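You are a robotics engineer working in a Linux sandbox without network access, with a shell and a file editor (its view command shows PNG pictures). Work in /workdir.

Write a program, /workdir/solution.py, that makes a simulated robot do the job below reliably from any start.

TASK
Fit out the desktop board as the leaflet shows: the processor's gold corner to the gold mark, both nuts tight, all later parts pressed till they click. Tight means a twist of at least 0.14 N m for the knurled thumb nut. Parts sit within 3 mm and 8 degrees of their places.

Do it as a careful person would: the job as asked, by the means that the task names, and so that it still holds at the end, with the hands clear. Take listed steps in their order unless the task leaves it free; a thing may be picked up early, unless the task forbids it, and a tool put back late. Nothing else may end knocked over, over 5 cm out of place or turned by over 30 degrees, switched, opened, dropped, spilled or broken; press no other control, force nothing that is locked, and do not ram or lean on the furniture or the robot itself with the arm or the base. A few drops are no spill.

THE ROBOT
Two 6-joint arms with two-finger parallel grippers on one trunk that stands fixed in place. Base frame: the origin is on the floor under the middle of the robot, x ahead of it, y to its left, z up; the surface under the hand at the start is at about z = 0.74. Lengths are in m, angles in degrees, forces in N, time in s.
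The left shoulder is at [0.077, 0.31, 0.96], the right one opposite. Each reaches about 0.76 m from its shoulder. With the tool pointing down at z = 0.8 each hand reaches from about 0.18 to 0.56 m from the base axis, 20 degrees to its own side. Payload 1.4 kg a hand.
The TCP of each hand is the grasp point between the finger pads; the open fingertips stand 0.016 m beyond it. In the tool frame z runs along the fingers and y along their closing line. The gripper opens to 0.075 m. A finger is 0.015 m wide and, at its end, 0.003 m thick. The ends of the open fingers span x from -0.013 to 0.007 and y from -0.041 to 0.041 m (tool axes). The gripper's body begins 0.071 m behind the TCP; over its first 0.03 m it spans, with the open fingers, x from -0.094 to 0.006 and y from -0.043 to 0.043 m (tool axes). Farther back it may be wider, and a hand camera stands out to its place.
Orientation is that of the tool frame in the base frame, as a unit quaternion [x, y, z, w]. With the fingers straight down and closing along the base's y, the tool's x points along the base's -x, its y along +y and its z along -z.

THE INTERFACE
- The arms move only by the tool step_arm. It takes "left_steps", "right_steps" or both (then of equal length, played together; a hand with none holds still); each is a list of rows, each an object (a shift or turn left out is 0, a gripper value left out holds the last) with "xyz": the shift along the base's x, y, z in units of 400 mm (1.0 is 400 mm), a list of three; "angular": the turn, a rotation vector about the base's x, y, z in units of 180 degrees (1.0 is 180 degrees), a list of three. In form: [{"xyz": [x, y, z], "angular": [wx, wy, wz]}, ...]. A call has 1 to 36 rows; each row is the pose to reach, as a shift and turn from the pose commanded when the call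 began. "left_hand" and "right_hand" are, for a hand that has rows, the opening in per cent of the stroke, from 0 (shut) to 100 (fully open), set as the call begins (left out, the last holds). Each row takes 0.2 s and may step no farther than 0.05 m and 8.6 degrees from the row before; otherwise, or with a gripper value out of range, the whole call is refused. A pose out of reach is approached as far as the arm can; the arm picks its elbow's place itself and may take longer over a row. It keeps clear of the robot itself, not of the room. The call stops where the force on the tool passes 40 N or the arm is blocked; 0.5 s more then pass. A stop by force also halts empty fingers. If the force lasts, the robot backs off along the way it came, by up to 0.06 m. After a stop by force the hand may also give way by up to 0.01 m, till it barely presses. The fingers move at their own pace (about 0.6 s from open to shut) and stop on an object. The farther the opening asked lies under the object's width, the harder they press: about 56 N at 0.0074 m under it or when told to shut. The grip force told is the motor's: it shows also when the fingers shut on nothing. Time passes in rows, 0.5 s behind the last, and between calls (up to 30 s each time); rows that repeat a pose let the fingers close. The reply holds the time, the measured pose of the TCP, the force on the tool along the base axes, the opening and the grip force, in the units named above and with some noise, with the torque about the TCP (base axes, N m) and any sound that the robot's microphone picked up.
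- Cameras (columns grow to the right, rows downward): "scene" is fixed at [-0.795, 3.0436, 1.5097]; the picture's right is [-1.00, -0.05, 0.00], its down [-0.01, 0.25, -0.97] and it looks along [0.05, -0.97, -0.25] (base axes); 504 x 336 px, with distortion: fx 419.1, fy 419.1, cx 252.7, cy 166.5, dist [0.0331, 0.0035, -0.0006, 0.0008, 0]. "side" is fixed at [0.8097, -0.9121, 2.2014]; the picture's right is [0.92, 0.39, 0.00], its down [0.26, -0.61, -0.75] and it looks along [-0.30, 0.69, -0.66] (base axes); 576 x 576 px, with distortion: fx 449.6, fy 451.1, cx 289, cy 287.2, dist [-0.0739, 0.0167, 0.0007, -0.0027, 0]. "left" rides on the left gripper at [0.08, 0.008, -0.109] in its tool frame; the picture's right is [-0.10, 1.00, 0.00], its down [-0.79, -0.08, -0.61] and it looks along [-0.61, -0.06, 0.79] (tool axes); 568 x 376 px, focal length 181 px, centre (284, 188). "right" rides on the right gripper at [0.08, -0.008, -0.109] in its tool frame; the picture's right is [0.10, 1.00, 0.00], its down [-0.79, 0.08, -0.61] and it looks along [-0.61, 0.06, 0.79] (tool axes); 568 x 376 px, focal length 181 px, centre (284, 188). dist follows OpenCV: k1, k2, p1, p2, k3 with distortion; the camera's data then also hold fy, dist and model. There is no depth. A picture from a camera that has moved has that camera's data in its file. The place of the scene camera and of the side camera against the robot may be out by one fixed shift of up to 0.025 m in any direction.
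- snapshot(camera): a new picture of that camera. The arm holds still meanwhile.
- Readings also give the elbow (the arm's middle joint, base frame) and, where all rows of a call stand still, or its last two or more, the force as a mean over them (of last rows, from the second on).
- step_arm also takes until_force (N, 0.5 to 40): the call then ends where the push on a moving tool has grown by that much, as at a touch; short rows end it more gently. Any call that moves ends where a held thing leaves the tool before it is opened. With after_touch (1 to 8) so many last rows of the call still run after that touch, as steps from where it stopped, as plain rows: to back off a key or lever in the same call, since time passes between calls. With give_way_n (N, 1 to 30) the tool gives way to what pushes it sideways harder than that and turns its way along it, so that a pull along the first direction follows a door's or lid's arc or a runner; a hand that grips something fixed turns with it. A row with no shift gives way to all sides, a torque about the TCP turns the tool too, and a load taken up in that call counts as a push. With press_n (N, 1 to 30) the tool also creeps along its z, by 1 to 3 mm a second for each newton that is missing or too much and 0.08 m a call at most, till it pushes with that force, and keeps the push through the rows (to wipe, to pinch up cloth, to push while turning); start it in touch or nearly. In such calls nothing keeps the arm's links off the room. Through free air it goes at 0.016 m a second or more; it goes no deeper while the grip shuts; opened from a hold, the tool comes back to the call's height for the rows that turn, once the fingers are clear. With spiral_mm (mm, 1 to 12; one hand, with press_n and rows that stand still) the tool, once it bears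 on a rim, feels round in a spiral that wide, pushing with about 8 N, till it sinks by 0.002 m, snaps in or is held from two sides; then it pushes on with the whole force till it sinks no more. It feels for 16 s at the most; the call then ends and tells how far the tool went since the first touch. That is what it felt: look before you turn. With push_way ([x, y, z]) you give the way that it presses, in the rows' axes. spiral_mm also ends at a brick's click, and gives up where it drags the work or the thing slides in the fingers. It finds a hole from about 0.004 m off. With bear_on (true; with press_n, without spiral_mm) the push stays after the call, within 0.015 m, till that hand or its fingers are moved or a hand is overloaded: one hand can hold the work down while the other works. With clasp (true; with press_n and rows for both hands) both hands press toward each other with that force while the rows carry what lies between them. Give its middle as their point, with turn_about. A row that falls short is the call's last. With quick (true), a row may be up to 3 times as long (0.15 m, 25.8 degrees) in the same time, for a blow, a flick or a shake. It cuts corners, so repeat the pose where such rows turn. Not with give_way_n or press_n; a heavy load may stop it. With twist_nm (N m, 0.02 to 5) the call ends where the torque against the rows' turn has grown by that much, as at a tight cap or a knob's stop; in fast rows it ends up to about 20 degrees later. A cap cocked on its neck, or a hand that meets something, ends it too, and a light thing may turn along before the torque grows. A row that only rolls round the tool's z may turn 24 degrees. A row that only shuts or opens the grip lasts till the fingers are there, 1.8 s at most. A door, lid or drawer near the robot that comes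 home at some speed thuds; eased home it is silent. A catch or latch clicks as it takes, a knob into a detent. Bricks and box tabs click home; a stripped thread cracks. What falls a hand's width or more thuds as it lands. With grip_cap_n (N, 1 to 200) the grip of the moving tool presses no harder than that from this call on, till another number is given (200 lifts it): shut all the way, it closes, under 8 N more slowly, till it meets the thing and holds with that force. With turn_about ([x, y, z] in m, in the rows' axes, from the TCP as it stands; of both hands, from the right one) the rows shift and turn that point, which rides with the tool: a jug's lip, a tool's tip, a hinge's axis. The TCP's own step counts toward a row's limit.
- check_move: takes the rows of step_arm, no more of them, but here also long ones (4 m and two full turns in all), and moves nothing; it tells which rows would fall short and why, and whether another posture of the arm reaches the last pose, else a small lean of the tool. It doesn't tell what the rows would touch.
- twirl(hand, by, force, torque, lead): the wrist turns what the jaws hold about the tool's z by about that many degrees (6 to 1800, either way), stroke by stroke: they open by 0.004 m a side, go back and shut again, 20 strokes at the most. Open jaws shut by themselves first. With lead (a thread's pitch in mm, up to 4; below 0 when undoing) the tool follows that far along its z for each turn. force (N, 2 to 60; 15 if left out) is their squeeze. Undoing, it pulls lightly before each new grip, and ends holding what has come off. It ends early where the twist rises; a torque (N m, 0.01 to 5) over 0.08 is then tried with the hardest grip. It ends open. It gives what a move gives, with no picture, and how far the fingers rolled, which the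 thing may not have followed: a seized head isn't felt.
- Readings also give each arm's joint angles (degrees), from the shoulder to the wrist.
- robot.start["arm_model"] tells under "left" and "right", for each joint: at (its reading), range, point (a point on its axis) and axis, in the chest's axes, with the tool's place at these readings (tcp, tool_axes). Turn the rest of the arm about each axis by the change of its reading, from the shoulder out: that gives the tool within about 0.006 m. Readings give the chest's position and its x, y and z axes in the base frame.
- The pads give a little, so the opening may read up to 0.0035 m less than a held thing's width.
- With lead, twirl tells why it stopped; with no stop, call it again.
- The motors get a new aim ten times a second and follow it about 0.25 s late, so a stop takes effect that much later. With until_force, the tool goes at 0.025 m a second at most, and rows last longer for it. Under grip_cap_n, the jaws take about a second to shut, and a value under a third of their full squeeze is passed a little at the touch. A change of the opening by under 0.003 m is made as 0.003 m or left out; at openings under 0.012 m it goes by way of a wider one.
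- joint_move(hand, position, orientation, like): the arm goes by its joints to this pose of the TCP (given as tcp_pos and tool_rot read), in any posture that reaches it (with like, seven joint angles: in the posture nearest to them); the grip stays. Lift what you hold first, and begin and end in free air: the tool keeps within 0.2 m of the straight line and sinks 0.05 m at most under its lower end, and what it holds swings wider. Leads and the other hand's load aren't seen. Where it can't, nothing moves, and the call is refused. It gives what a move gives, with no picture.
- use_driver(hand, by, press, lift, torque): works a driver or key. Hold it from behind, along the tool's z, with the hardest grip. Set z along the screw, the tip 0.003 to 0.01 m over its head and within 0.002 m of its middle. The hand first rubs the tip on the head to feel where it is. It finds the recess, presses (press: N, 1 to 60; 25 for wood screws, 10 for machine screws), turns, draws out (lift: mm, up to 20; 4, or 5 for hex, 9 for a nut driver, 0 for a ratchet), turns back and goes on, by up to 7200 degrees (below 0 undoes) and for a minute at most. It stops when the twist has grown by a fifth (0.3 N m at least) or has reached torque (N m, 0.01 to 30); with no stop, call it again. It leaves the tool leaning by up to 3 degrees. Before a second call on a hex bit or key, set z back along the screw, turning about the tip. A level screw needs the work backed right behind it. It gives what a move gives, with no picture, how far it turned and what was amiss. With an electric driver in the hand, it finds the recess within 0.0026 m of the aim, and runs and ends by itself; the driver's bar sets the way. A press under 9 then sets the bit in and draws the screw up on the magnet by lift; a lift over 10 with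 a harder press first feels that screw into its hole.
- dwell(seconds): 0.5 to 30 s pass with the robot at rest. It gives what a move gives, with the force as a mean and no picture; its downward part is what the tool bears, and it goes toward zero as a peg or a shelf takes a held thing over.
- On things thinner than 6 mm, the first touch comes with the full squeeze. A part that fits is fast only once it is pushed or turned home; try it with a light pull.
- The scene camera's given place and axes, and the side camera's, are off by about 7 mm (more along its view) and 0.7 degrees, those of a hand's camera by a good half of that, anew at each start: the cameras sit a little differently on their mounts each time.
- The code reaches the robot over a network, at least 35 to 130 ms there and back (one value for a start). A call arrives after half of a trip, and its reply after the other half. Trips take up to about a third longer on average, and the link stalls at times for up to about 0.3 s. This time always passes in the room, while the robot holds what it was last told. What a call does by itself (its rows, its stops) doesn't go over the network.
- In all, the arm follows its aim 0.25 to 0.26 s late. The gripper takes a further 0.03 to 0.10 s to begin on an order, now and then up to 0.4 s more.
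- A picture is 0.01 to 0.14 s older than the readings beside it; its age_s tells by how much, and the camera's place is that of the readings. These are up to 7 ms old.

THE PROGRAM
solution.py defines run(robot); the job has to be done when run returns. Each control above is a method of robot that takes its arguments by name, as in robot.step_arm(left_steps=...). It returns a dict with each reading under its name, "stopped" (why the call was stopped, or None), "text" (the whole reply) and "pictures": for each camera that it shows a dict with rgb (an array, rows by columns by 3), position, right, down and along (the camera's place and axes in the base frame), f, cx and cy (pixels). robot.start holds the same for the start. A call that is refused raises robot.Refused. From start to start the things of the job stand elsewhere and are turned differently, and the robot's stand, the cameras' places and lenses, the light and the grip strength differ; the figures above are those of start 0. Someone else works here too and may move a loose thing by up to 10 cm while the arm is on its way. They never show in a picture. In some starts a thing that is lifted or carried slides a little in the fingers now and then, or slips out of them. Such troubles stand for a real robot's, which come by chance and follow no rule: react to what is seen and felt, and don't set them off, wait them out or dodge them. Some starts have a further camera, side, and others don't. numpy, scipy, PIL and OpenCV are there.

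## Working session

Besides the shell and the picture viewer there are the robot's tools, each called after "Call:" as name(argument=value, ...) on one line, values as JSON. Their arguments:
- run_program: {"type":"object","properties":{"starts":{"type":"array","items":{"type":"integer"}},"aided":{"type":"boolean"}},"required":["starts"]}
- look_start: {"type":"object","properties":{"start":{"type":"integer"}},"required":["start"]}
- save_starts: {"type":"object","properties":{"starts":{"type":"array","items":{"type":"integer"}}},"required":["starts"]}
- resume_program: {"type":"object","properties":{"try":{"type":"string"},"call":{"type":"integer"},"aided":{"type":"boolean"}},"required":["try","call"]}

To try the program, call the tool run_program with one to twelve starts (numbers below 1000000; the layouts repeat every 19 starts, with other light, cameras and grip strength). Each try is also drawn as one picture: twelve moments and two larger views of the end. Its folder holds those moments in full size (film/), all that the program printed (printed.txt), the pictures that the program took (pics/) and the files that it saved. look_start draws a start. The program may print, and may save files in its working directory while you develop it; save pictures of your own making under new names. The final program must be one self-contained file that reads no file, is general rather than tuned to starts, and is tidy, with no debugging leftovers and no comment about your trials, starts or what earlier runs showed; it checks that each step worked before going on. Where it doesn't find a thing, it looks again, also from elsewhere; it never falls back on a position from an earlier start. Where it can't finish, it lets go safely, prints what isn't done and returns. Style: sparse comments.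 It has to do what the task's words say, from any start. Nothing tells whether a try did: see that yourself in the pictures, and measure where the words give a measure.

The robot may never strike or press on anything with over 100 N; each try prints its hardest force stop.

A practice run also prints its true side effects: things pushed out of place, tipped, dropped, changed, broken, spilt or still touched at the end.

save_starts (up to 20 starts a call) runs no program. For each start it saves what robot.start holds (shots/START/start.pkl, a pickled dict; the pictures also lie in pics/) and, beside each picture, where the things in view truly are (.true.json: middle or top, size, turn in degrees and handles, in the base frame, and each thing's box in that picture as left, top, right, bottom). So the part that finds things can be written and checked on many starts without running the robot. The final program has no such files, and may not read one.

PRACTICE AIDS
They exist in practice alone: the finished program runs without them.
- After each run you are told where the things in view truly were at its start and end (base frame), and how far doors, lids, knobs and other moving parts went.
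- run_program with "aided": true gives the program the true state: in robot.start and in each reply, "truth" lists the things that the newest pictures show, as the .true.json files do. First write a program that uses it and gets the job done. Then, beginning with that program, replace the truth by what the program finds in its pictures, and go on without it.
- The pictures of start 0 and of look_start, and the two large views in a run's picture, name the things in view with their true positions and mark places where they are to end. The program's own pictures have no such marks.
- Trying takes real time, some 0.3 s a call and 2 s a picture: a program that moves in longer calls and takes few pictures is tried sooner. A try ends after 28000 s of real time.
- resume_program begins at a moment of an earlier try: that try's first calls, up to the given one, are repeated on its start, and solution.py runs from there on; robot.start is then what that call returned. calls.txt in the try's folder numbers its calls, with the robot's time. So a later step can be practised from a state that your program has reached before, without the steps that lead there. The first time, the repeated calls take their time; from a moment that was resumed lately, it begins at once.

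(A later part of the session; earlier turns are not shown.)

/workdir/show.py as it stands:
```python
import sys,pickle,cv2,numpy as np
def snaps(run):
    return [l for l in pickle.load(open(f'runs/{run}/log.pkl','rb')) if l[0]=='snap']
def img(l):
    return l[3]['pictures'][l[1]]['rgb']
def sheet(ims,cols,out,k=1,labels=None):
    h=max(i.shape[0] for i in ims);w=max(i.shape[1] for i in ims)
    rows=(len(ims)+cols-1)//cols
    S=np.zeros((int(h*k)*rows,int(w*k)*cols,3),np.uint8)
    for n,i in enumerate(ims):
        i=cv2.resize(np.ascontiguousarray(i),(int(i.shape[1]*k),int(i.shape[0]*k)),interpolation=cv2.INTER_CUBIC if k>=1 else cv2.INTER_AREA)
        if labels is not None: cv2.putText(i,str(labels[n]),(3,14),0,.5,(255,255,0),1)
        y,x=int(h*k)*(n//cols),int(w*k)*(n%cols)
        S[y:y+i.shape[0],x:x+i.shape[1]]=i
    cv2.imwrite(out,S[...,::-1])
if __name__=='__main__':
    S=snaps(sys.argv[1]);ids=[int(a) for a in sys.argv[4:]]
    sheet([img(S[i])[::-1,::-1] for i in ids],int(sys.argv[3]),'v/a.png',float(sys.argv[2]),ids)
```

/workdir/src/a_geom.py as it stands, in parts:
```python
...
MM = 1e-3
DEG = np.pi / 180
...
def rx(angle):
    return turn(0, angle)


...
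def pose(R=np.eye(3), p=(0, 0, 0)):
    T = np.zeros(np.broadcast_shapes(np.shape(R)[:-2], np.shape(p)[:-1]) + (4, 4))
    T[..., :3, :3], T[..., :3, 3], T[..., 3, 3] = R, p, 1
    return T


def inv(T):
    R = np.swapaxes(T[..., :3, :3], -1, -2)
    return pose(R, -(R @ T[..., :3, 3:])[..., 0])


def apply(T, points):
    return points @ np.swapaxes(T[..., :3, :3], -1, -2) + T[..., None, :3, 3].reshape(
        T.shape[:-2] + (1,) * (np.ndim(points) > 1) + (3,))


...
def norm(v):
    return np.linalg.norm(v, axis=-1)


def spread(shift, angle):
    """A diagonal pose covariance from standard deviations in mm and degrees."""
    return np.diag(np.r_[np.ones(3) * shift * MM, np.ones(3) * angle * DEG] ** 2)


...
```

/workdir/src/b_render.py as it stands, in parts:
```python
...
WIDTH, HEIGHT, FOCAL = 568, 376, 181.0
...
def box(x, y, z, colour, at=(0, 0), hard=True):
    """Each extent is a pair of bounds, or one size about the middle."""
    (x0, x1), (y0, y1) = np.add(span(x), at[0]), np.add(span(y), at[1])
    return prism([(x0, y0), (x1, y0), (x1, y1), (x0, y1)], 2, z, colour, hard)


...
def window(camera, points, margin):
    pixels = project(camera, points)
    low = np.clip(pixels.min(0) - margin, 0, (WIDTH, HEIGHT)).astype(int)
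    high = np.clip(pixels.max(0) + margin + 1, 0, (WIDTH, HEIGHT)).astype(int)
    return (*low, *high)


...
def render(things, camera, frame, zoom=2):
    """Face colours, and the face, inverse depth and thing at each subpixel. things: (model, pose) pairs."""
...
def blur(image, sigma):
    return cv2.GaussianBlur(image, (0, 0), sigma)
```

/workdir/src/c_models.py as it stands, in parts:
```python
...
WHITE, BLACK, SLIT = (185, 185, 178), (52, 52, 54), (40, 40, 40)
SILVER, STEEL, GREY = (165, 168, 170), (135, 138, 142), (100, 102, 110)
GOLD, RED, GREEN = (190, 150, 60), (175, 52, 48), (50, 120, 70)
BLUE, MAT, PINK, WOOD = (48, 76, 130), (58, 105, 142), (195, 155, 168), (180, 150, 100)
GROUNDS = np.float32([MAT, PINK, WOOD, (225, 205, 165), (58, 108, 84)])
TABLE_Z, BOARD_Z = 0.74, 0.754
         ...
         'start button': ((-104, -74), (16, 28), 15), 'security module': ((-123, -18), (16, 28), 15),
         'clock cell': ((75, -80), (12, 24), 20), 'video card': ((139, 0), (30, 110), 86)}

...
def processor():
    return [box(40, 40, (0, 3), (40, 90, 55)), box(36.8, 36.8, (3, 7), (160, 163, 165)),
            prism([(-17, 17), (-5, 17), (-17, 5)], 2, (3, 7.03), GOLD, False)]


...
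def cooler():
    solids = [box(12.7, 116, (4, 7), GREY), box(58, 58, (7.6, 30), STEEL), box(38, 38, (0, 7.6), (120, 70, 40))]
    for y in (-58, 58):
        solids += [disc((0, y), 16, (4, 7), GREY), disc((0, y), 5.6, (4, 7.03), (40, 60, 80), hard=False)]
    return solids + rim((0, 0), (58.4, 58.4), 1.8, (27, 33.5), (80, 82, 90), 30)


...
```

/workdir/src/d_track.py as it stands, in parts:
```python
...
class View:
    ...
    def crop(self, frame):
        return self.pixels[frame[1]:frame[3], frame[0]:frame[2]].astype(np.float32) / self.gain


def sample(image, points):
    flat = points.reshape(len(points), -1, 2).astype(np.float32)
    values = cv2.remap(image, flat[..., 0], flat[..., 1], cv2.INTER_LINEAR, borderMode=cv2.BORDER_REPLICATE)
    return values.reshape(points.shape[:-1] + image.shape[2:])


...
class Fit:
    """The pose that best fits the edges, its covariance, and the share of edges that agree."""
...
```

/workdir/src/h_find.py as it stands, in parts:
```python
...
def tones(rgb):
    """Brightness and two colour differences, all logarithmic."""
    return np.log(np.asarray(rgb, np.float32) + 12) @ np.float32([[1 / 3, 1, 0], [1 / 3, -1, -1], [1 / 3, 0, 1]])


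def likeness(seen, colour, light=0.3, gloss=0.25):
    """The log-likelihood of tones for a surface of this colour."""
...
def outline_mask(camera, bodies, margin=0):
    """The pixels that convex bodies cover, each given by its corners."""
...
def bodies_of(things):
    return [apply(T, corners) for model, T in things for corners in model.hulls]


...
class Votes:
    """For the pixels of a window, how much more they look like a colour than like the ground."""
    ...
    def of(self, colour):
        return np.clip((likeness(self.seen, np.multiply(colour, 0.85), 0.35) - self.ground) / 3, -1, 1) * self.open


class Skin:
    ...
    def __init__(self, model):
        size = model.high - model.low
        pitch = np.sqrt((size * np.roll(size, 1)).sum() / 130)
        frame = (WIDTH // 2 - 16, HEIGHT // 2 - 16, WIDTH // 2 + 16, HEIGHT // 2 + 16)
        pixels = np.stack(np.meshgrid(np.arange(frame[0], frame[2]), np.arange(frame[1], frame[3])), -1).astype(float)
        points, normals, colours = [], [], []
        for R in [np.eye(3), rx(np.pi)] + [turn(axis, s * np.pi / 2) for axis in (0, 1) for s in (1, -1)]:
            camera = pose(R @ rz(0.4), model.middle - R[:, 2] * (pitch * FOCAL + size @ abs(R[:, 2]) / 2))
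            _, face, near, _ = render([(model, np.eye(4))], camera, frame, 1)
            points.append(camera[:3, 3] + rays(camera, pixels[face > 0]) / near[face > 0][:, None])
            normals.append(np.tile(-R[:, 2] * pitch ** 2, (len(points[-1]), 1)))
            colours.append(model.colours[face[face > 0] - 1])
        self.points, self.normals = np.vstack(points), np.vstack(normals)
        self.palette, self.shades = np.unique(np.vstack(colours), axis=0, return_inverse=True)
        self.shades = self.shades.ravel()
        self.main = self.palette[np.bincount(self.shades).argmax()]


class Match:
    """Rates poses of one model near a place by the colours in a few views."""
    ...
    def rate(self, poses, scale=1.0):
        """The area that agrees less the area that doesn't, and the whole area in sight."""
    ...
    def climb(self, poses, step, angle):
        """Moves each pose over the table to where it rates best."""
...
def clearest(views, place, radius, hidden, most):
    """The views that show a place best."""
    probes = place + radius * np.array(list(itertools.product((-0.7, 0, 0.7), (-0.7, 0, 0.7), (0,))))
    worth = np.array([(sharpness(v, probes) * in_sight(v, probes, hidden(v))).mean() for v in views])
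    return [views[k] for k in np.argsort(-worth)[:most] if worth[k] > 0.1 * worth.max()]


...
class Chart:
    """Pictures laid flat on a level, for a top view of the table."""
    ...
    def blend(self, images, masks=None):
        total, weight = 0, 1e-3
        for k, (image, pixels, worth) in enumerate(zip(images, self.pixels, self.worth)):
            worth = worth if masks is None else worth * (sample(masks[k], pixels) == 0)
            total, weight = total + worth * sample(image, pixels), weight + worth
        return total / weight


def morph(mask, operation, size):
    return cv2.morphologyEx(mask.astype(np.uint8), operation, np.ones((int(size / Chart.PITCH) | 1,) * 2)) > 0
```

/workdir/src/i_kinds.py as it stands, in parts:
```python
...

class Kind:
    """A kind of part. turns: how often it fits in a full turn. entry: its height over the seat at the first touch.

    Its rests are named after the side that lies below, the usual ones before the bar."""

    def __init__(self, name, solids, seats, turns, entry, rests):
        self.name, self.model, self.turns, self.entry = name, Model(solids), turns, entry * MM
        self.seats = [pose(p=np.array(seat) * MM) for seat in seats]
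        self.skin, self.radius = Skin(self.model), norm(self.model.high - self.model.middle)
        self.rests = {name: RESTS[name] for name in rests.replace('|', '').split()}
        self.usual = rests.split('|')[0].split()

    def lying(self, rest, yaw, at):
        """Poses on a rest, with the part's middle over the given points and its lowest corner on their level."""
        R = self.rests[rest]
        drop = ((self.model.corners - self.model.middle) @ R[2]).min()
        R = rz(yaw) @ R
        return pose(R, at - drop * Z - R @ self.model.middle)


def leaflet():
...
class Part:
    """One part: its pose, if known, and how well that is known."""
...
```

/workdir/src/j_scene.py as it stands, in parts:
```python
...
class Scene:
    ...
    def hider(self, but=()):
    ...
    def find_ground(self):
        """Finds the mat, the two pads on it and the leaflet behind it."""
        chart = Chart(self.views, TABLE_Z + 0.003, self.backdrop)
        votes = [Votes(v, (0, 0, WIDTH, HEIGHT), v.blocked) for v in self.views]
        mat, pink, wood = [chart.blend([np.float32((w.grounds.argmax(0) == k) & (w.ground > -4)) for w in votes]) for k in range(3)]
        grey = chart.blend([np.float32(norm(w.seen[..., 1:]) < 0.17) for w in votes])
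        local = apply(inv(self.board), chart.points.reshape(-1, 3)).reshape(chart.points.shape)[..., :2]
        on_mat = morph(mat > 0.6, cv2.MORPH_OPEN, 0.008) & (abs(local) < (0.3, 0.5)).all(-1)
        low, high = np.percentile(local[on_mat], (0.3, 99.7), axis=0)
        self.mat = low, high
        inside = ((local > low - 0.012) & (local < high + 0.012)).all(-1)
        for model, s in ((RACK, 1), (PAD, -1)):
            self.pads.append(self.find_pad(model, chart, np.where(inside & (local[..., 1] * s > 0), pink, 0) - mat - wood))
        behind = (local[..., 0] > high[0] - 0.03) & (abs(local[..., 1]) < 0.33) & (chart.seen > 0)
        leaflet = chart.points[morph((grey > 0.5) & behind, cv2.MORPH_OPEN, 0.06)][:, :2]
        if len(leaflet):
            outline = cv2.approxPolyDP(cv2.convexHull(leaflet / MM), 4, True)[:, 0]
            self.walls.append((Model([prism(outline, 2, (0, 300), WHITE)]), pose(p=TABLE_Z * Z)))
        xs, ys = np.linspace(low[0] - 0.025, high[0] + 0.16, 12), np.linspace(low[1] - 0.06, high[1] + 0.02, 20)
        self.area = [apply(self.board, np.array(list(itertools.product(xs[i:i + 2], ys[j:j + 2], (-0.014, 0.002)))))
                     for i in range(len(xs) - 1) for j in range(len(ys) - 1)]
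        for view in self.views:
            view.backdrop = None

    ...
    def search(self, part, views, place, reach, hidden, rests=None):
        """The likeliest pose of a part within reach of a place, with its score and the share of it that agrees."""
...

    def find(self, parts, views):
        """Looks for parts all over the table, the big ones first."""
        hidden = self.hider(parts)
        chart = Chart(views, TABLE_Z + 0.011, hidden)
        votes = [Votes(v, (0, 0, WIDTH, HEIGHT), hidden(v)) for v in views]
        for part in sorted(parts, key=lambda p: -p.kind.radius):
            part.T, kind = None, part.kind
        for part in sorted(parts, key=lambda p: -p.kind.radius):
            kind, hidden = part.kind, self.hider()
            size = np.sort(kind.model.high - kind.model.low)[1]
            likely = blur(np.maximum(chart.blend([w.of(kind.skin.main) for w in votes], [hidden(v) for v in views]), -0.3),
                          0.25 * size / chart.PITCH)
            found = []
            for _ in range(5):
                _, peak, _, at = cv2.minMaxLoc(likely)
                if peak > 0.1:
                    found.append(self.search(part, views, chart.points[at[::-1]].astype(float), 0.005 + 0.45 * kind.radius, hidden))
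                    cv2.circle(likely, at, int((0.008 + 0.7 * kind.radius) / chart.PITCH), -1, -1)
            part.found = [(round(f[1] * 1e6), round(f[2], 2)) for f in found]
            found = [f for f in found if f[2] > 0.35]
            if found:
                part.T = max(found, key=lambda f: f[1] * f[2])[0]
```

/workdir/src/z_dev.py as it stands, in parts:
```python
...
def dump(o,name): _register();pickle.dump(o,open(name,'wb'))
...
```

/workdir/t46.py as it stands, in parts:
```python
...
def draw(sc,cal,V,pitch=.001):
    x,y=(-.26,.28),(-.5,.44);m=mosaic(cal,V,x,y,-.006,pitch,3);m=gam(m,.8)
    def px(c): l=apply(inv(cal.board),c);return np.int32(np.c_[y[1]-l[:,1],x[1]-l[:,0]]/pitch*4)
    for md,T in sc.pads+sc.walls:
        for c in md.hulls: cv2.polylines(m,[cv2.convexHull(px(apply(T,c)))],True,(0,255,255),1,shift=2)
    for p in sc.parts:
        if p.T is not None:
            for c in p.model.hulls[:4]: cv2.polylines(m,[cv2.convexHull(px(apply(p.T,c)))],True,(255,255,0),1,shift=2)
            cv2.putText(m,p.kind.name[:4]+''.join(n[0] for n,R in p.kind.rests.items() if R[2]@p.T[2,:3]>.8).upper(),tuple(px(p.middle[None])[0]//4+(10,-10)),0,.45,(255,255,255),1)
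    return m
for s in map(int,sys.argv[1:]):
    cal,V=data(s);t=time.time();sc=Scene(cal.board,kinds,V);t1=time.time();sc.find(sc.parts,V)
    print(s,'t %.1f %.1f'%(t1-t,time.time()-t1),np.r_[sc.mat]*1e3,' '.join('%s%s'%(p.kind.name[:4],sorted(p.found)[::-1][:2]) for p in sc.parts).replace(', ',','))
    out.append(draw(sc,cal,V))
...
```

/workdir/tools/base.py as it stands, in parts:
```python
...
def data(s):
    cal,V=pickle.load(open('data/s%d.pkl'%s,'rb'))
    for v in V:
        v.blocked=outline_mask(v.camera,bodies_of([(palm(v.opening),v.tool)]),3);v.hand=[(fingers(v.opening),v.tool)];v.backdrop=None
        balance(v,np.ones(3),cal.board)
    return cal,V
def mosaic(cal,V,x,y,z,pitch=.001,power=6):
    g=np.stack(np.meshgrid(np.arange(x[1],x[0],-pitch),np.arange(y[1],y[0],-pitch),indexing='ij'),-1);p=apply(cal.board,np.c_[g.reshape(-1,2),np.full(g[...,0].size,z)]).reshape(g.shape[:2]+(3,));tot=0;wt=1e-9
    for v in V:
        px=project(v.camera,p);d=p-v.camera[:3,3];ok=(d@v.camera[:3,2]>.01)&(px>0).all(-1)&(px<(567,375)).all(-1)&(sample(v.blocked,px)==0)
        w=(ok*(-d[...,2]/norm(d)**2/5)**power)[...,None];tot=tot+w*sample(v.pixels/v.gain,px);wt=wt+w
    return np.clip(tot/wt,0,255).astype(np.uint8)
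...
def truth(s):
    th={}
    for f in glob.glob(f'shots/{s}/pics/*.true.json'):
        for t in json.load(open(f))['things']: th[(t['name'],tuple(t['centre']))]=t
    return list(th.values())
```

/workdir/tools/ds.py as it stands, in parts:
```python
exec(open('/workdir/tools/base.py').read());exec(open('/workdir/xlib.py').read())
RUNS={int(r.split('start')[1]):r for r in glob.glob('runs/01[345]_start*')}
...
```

View /workdir/v/a.png

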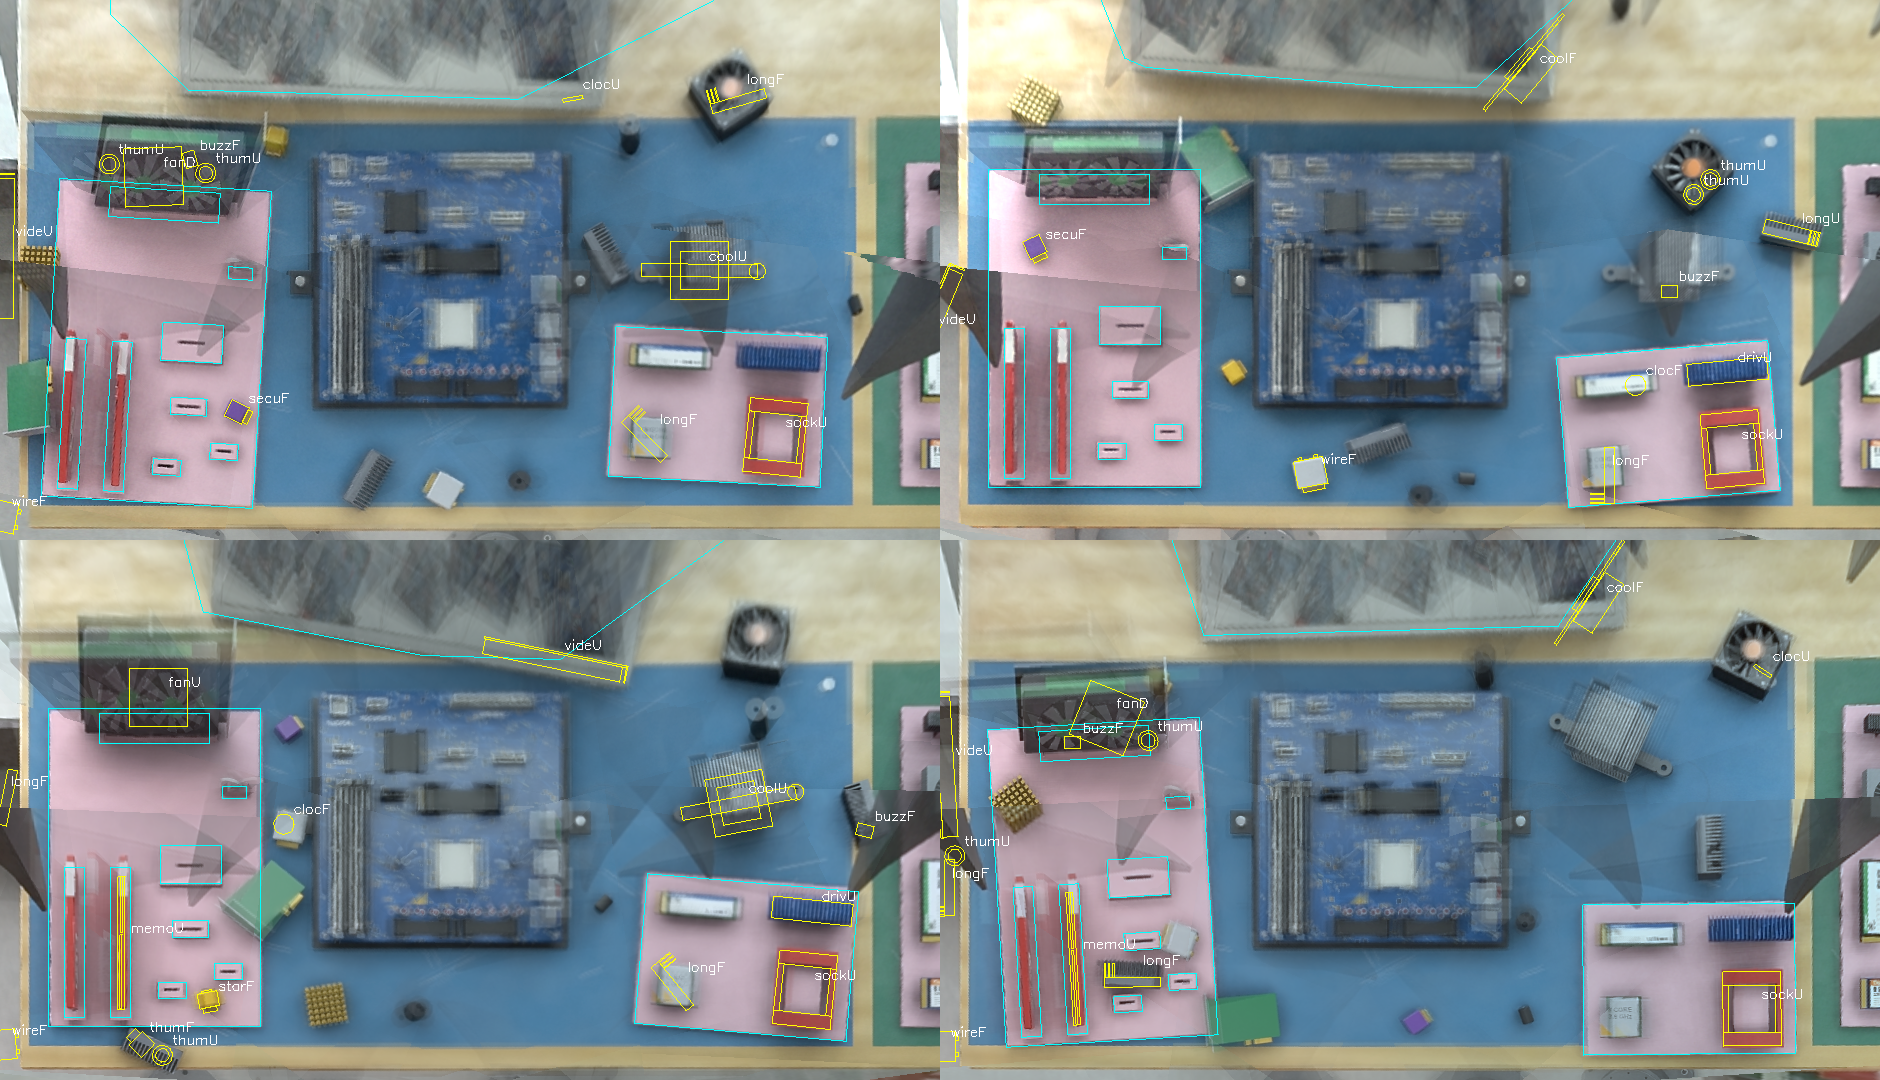

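```bash
cd /workdir; cat > t47.py <<'E'
exec(open('tools/base.py').read())
kinds=[k for st in leaflet() for k in st];K={k.name:k for k in kinds}
NAME={'desktop processor':'processor','finned cooler':'cooler','knurled thumb nut':'thumb nut','cooler fan':'fan','red memory stick':'memory stick','twin fan video card':'video card','fast network card':'network card'}
import collections;stat=collections.defaultdict(list);rel=collections.defaultdict(list);gs=collections.defaultdict(list);ALL={}
for s in range(19):
    cal,V=data(s);sc=Scene(cal.board,kinds,V);hid=sc.backdrop;ALL[s]=[]
    for t in truth(s):
        k=K[NAME.get(t['name'],t['name'])];p=Part(k);c=np.array(t['centre']);views=clearest(V,c,k.radius,hid,3);m=Match(k.skin,views,c,1.5*k.radius+.02,hid)
        rest=k.usual[0];at=c+np.array(list(itertools.product(*[np.arange(-8,9,2)*MM]*2,[0])));at[:,2]=max(t['foot_top_z'][0],.74)
        poses=k.lying(rest,(t['yaw']+np.arange(4)*90)[:,None]*DEG,at).reshape(-1,4,4);T=poses[m.rate(poses)[0].argmax()]
        cov=spread(np.array([3,3,2]),np.array([.5,.5,3]) if t['tilt'] in(0,90) and 'net' not in k.name else 8)
        for v in views:
            f=Fit(k.model,T,cov,[v],v.hand,rounds=(2,1,1))
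            if f.share<.5: continue
            if v is views[0]:
                ALL[s].append((k.name,f.T,f.share))
                if t['foot_top_z'][0] in(.753,.746) or 'cell' in k.name: l=inv(sc.pads[t['foot_top_z'][0]==.753][1])@f.T;rel[k.name+('b' if 'mem' in k.name and l[1,3]>.055 else '')].append(np.r_[l[:3,3]*1e3,(np.arctan2(l[1,0],l[0,0])/DEG+45)%90-45])
            fr=window(v.camera,apply(f.T,k.model.corners),2);_,face,_,_=render([(k.model,f.T)],v.camera,fr,1);im=blur(v.crop(fr),.6);ok=cv2.erode(np.uint8((face>0)&(hid(v)[fr[1]:fr[3],fr[0]:fr[2]]==0)),np.ones((3,3)))>0
            cols=k.model.colours[face-1]
            for c_ in k.skin.palette:
                mk=ok&(cols==c_).all(-1)
                if mk.sum()>6: stat[(k.name,tuple(int(x) for x in c_))].append(tones(im[mk])[np.random.randint(mk.sum(),size=30)])
    for v in V:
        w=Votes(v,(0,0,WIDTH,HEIGHT),hid(v));a=w.grounds.argmax(0)
        for g in range(5):
            mk=(a==g)&(w.open>0)&(w.ground>-6)
            if mk.sum()>300: gs[g].append(w.seen[mk][np.random.randint(mk.sum(),size=40)])
pickle.dump(ALL,open('data/poses.pkl','wb'))
back=lambda t:(np.exp(t@np.linalg.inv(np.float32([[1/3,1,0],[1/3,-1,-1],[1/3,0,1]])))-12).round().astype(int)
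for key,l in list(sorted(stat.items()))+list(gs.items()):
    a=np.vstack(l);med=np.median(a,0);d=(a-med)@rx(np.arctan2(med[2],med[1]));print(key,len(l),back(med),'chroma %.2f'%norm(med[1:]),'sd',(np.percentile(d,90,0)-np.percentile(d,10,0))/2.56)
for k,l in rel.items(): print(k,len(l),np.median(l,0),np.std(l,0))
E
time python3 t47.py
```

```text
('clock cell', (165, 168, 170)) 7 [121 104 111] chroma 0.15 sd [0.25 0.08 0.02]
('cooler', (80, 82, 90)) 44 [53 62 68] chroma 0.15 sd [0.37 0.05 0.02]
('cooler', (100, 102, 110)) 37 [62 72 78] chroma 0.15 sd [0.31 0.05 0.02]
('cooler', (120, 70, 40)) 1 [32 31 31] chroma 0.01 sd [0.04 0.02 0.01]
('cooler', (135, 138, 142)) 42 [100 114 121] chroma 0.13 sd [0.36 0.03 0.02]
('drive heat sink', (30, 55, 110)) 51 [ 34  58 103] chroma 0.65 sd [0.26 0.18 0.11]
('fan', (38, 38, 38)) 37 [53 59 62] chroma 0.10 sd [0.66 0.06 0.03]
('fan', (52, 52, 54)) 37 [42 49 53] chroma 0.14 sd [0.64 0.09 0.04]
('fan', (200, 110, 50)) 35 [203 162 135] chroma 0.27 sd [0.21 0.23 0.06]
('long heat sink', (100, 102, 110)) 80 [72 83 90] chroma 0.14 sd [0.47 0.1  0.03]
('memory stick', (175, 52, 48)) 96 [145  51  51] chroma 0.91 sd [0.29 0.38 0.04]
('memory stick', (190, 150, 60)) 14 [105  65  69] chroma 0.41 sd [0.3  0.33 0.07]
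('memory stick', (200, 200, 200)) 78 [207 207 209] chroma 0.01 sd [0.35 0.07 0.14]
('network card', (50, 120, 70)) 50 [ 57 116  87] chroma 0.67 sd [0.18 0.2  0.03]
('network card', (165, 168, 170)) 48 [111 131 129] chroma 0.16 sd [0.29 0.2  0.08]
('network card', (190, 150, 60)) 50 [135 131  86] chroma 0.37 sd [0.39 0.24 0.18]
('processor', (40, 90, 55)) 53 [60 68 65] chroma 0.10 sd [0.23 0.11 0.04]
('processor', (160, 163, 165)) 53 [151 168 178] chroma 0.11 sd [0.11 0.03 0.01]
('processor', (190, 150, 60)) 49 [186 162 103] chroma 0.43 sd [0.12 0.4  0.05]
('security module', (110, 70, 150)) 3 [ 95  75 141] chroma 0.60 sd [0.07 0.08 0.04]
('security module', (190, 150, 60)) 3 [131 118  86] chroma 0.30 sd [0.11 0.18 0.08]
('socket frame', (175, 52, 48)) 46 [152  54  52] chroma 0.91 sd [0.21 0.14 0.04]
('square heat sink', (95, 75, 30)) 43 [75 58 32] chroma 0.52 sd [0.36 0.35 0.13]
('square heat sink', (152, 120, 48)) 47 [109  93  50] chroma 0.54 sd [0.44 0.27 0.07]
('stick drive', (40, 80, 150)) 50 [104 128 162] chroma 0.29 sd [0.23 0.18 0.05]
('stick drive', (40, 90, 55)) 51 [79 88 83] chroma 0.11 sd [0.26 0.08 0.14]
('stick drive', (190, 150, 60)) 50 [154 144  90] chroma 0.43 sd [0.13 0.22 0.05]
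('stick drive', (190, 190, 190)) 51 [199 219 225] chroma 0.09 sd [0.16 0.04 0.02]
('thumb nut', (15, 15, 15)) 64 [18 22 24] chroma 0.13 sd [0.5  0.06 0.04]
('thumb nut', (52, 52, 54)) 77 [44 52 58] chroma 0.16 sd [0.47 0.12 0.04]
('video card', (25, 30, 28)) 50 [20 22 23] chroma 0.07 sd [0.65 0.08 0.07]
('video card', (52, 52, 54)) 50 [52 47 50] chroma 0.09 sd [0.35 0.11 0.04]
('video card', (60, 150, 80)) 50 [ 56 102  64] chroma 0.66 sd [0.18 0.34 0.03]
('video card', (60, 170, 80)) 50 [114 179 140] chroma 0.47 sd [0.19 0.23 0.03]
('video card', (165, 168, 170)) 50 [90 89 94] chroma 0.05 sd [0.43 0.04 0.09]
('wireless module', (165, 168, 170)) 37 [161 174 182] chroma 0.08 sd [0.13 0.04 0.02]
('wireless module', (190, 150, 60)) 34 [115 107  81] chroma 0.26 sd [0.27 0.23 0.06]
0 342 [ 59 103 137] chroma 0.54 sd [0.17 0.07 0.02]
1 335 [167 144 158] chroma 0.16 sd [0.26 0.05 0.03]
2 336 [159 143  99] chroma 0.35 sd [0.22 0.05 0.03]
3 342 [179 173 144] chroma 0.17 sd [0.21 0.11 0.05]
4 309 [ 65 110  92] chroma 0.49 sd [0.22 0.23 0.07]
processor 17 [-36.    67.31  10.43   0.03] [1.03 1.27 2.86 0.29]
socket frame 18 [-29.02 -59.91   8.36   0.16] [3.1  2.75 2.51 0.14]
memory stickb 19 [-75.44  80.33   4.62   0.01] [7.97 0.4  1.38 0.19]
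memory stick 19 [-75.48  33.76   4.5   -0.09] [3.31 0.25 1.12 0.17]
stick drive 17 [43.02 51.57  9.65 -0.19] [1.41 1.83 2.55 0.23]
drive heat sink 18 [ 47.4  -58.86   7.86   0.45] [2.27 1.   2.82 0.33]
video card 17 [144.57   0.69   5.27  -0.39] [1.85 6.45 2.36 0.72]
clock cell 4 [ 78.4  -75.56   7.16   0.54] [4.42 3.73 1.33 2.28]
real	1m13.845s
user	1m16.365s
sys	0m1.161s
```

```bash
cd /workdir; python3 - <<'E'
p='/workdir/src/c_models.py';s=open(p).read()
s=s.replace("(58, 105, 142), (195, 155, 168), (180, 150, 100)","(65, 104, 131), (190, 152, 162), (180, 150, 100)")
s=s.replace("np.float32([MAT, PINK, WOOD, (225, 205, 165), (58, 108, 84)])","np.float32([MAT, PINK, WOOD, (215, 195, 155)])")
s=s.replace("(135, 138, 142), (100, 102, 110)","(130, 132, 136), (92, 94, 100)").replace("(175, 52, 48), (50, 120, 70)","(175, 58, 55), (65, 130, 88)")
s=s.replace("(80, 82, 90), 30)","(70, 72, 76), 30)").replace("(200, 110, 50)","(230, 160, 110)").replace("(120, 70, 40)","BLACK").replace("(30, 55, 110)","(42, 66, 116)")
s=s.replace("box(40, 40, (0, 3), (40, 90, 55))","box(40, 40, (0, 3), (55, 80, 62))").replace("(160, 163, 165)","(175, 176, 177)").replace("(190, 190, 190)","(215, 215, 215)")
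s=s.replace("'clock cell': ((75, -80), (12, 24), 20), 'video card': ((139, 0), (30, 110), 86)","'clock cell': ((75, -80), (12, 24), 20), 'video card': ((144, 0), (22, 110), 86)")
open(p,'w').write(s)
p='/workdir/src/h_find.py';s=open(p).read()
s=s.replace("""        return np.clip((likeness(self.seen, np.multiply(colour, 0.85), 0.35) - self.ground) / 3, -1, 1) * self.open""",
"""        light = np.interp(np.mean(colour), (50, 170), (0.55, 0.3))
        return np.clip((likeness(self.seen, np.multiply(colour, 0.88), light) - self.ground) / 2.5, -1, 1) * self.open""")
s=s.replace("""        self.main = self.palette[np.bincount(self.shades).argmax()]""","""        self.main = self.palette[np.bincount(self.shades, np.exp(self.normals[:, 2] / pitch ** 2)).argmax()]""")
open(p,'w').write(s)
p='/workdir/src/i_kinds.py';s=open(p).read()
s=s.replace("""class Kind:""","""HOMES = {'memory stick': (0, (-75.5, 33.8, 6), (-75.5, 80.3, 6)), 'video card': (0, (144.5, 0, 6)), 'clock cell': (0, (76, -79, 5)),
         'processor': (1, (-36, 67, 13)), 'socket frame': (1, (-29, -60, 13)), 'stick drive': (1, (43, 51.5, 13)),
         'drive heat sink': (1, (47, -59, 13))}


class Kind:""")
open(p,'w').write(s)
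p='/workdir/src/j_scene.py';s=open(p).read()
a=s.index("    def find(self, parts")
s=s[:a]+'''    def check_homes(self):
        """Takes the parts that come on the pads to be there, where the pictures bear that out."""
        for name, (pad, *homes) in HOMES.items():
            for part, home in zip([p for p in self.parts if p.kind.name == name], homes):
                T = self.pads[pad][1] @ pose(p=np.array(home) * MM)
                place, hidden = apply(T, part.model.middle), self.hider()
                match = Match(part.kind.skin, clearest(self.views, place, part.kind.radius, hidden, 3), place,
                              1.5 * part.kind.radius + 0.01, hidden)
                (T,), (score,) = match.climb(T[None], 0.0015, 1 * DEG)
                part.found = [(round(score * 1e6), round(score / match.rate(T[None])[1][0], 2))]
                if score > 0.1 * match.rate(T[None])[1][0]:
                    part.T = T

    def find(self, parts, views):
        """Looks for parts all over the table, the big ones first."""
        for part in parts:
            part.T = None
        hidden = self.hider()
        chart = Chart(views, TABLE_Z + 0.011, hidden)
        votes = [Votes(v, (0, 0, WIDTH, HEIGHT), hidden(v)) for v in views]
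        for part in sorted(parts, key=lambda p: -p.kind.radius):
            kind, hidden = part.kind, self.hider()
            size = np.sort(kind.model.high - kind.model.low)[1]
            likely = blur(np.maximum(chart.blend([w.of(kind.skin.main) for w in votes], [hidden(v) for v in views]), -0.3),
                          0.25 * size / chart.PITCH) * self.on_table
            found = []
            for _ in range(5):
                _, peak, _, at = cv2.minMaxLoc(likely)
                if peak > 0.1:
                    found.append(self.search(part, views, chart.points[at[::-1]].astype(float), 0.006 + 0.3 * kind.radius, hidden))
                    cv2.circle(likely, at, int((0.008 + 0.7 * kind.radius) / chart.PITCH), -1, -1)
            part.found = [(round(f[1] * 1e6), round(f[2], 2)) for f in found]
            found = [f for f in found if f[2] > 0.25]
            if found:
                part.T = max(found, key=lambda f: f[1] * f[2])[0]
'''
s=s.replace("""        mat, pink, wood = [chart.blend([np.float32((w.grounds.argmax(0) == k) & (w.ground > -4)) for w in votes]) for k in range(3)]
        grey = chart.blend([np.float32(norm(w.seen[..., 1:]) < 0.17) for w in votes])
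""","""        mat, pink = [chart.blend([np.float32((w.grounds.argmax(0) == k) & (w.ground > -4)) for w in votes]) for k in range(2)]
        wood = chart.blend([np.float32(w.seen[..., 1] - w.seen[..., 2] > 0.22) * (w.seen[..., 2] < -0.1) for w in votes])
""")
s=s.replace("(local[..., 0] > high[0] - 0.03) & (abs(local[..., 1]) < 0.33) & (chart.seen > 0)","(local[..., 0] > high[0] - 0.03) & (abs(local[..., 1]) < 0.3) & (chart.seen > 0)")
s=s.replace("morph((grey > 0.5) & behind, cv2.MORPH_OPEN, 0.06)","morph((wood + mat < 0.4) & behind, cv2.MORPH_OPEN, 0.09)")
s=s.replace("cv2.convexHull(leaflet / MM), 4, True)","cv2.convexHull(leaflet / MM), 3, True)")
s=s.replace("""        xs, ys = np.linspace(low[0] - 0.025, high[0] + 0.16, 12), np.linspace(low[1] - 0.06, high[1] + 0.02, 20)
""","""        low, high = low - (0.022, 0.045), high + (0.16, 0.01)
        self.on_table = ((local > low) & (local < high)).all(-1)
        xs, ys = np.linspace(low[0], high[0], 12), np.linspace(low[1], high[1], 20)
""")
open(p,'w').write(s)
p='/workdir/t46.py';s=open(p).read()
s=s.replace("sc.find(sc.parts,V)","sc.check_homes();sc.find([p for p in sc.parts if p.T is None],V)").replace("""'%s%s'%(p.kind.name[:4],sorted(p.found)[::-1][:2]) for p in sc.parts).replace(', ',','))""","""p.kind.name[:4]+'/'.join('%d:%.2f'%f for f in sorted(p.found)[::-1][:2]) for p in sc.parts))""")
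s=s.replace("m=mosaic(cal,V,x,y,-.006,pitch,3)","m=mosaic(cal,V,x,y,-.006,pitch,3)")
open(p,'w').write(s)
p='/workdir/tools/base.py';s=open(p).read()
s=s.replace("(sample(v.blocked,px)==0)\n        w=","(sample(v.blocked|outline_mask(v.camera,bodies_of(v.hand),2),px)==0)\n        w=")
open(p,'w').write(s)
E
python3 t46.py 1 10 11 16
```

```text
1 t 1.8 3.3 [-225.21 -412.5   161.99  412.11] proc991:0.64 sock1689:0.95 cool1358:0.69/179:0.26 thum130:0.27/111:0.69 thum130:0.27/113:0.64 fan756:0.25/717:0.24 squa7:0.02 long532:0.57/342:0.52 long342:0.52/149:0.43 cloc70:0.37/68:0.35 stic547:0.35 driv531:0.34 memo886:0.43 memo809:0.39 secu230:0.49 buzz122:0.48/93:0.55 star45:0.12 wire502:0.49/177:0.53 netw1880:0.78/1038:0.84 vide1701:0.23
10 t 1.5 3.6 [-224.83 -411.58  161.48  411.76] proc574:0.47 sock1704:0.80 cool364:0.50/243:0.24 thum197:0.51/99:0.18 thum178:0.28/99:0.18 fan1521:0.46/1469:0.45 squa long857:0.75/790:0.74 long518:0.69/496:0.75 cloc102:0.53/90:0.38 stic474:0.30 driv570:0.41 memo816:0.42 memo672:0.35 secu236:0.51 buzz98:0.35/92:0.35 star160:0.35 wire516:0.53/115:0.31 netw988:0.56/978:0.56 vide153:0.17/27:0.04
11 t 1.6 3.7 [-225.12 -409.95  159.87  410.82] proc934:0.61 sock1547:0.89 cool1039:0.71/274:0.25 thum132:0.21/114:0.19 thum132:0.21/114:0.19 fan804:0.27/682:0.23 squa long574:0.60/496:0.41 long496:0.41/489:0.40 cloc122:0.70/62:0.40 stic455:0.30 driv781:0.46 memo873:0.47 memo811:0.43 secu104:0.28 buzz97:0.40/66:0.23 star200:0.43 wire299:0.55/175:0.71 netw1758:0.67/1104:0.68 vide690:0.19/228:0.20
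16 t 1.6 3.2 [-224.25 -410.39  161.    411.73] proc716:0.48 sock1608:0.78 cool3498:0.65/126:0.21 thum262:0.48/61:0.62 thum126:0.26/61:0.62 fan1029:0.35/114:0.44 squa-75:-0.21 long758:0.68/686:0.69 long686:0.69/681:0.69 cloc98:0.51/39:0.25 stic386:0.25 driv457:0.27 memo851:0.47 memo825:0.41 secu215:0.46 buzz152:0.52/125:0.51 star wire473:0.46/136:0.47 netw2286:0.71/978:0.58 vide2434:0.36
```

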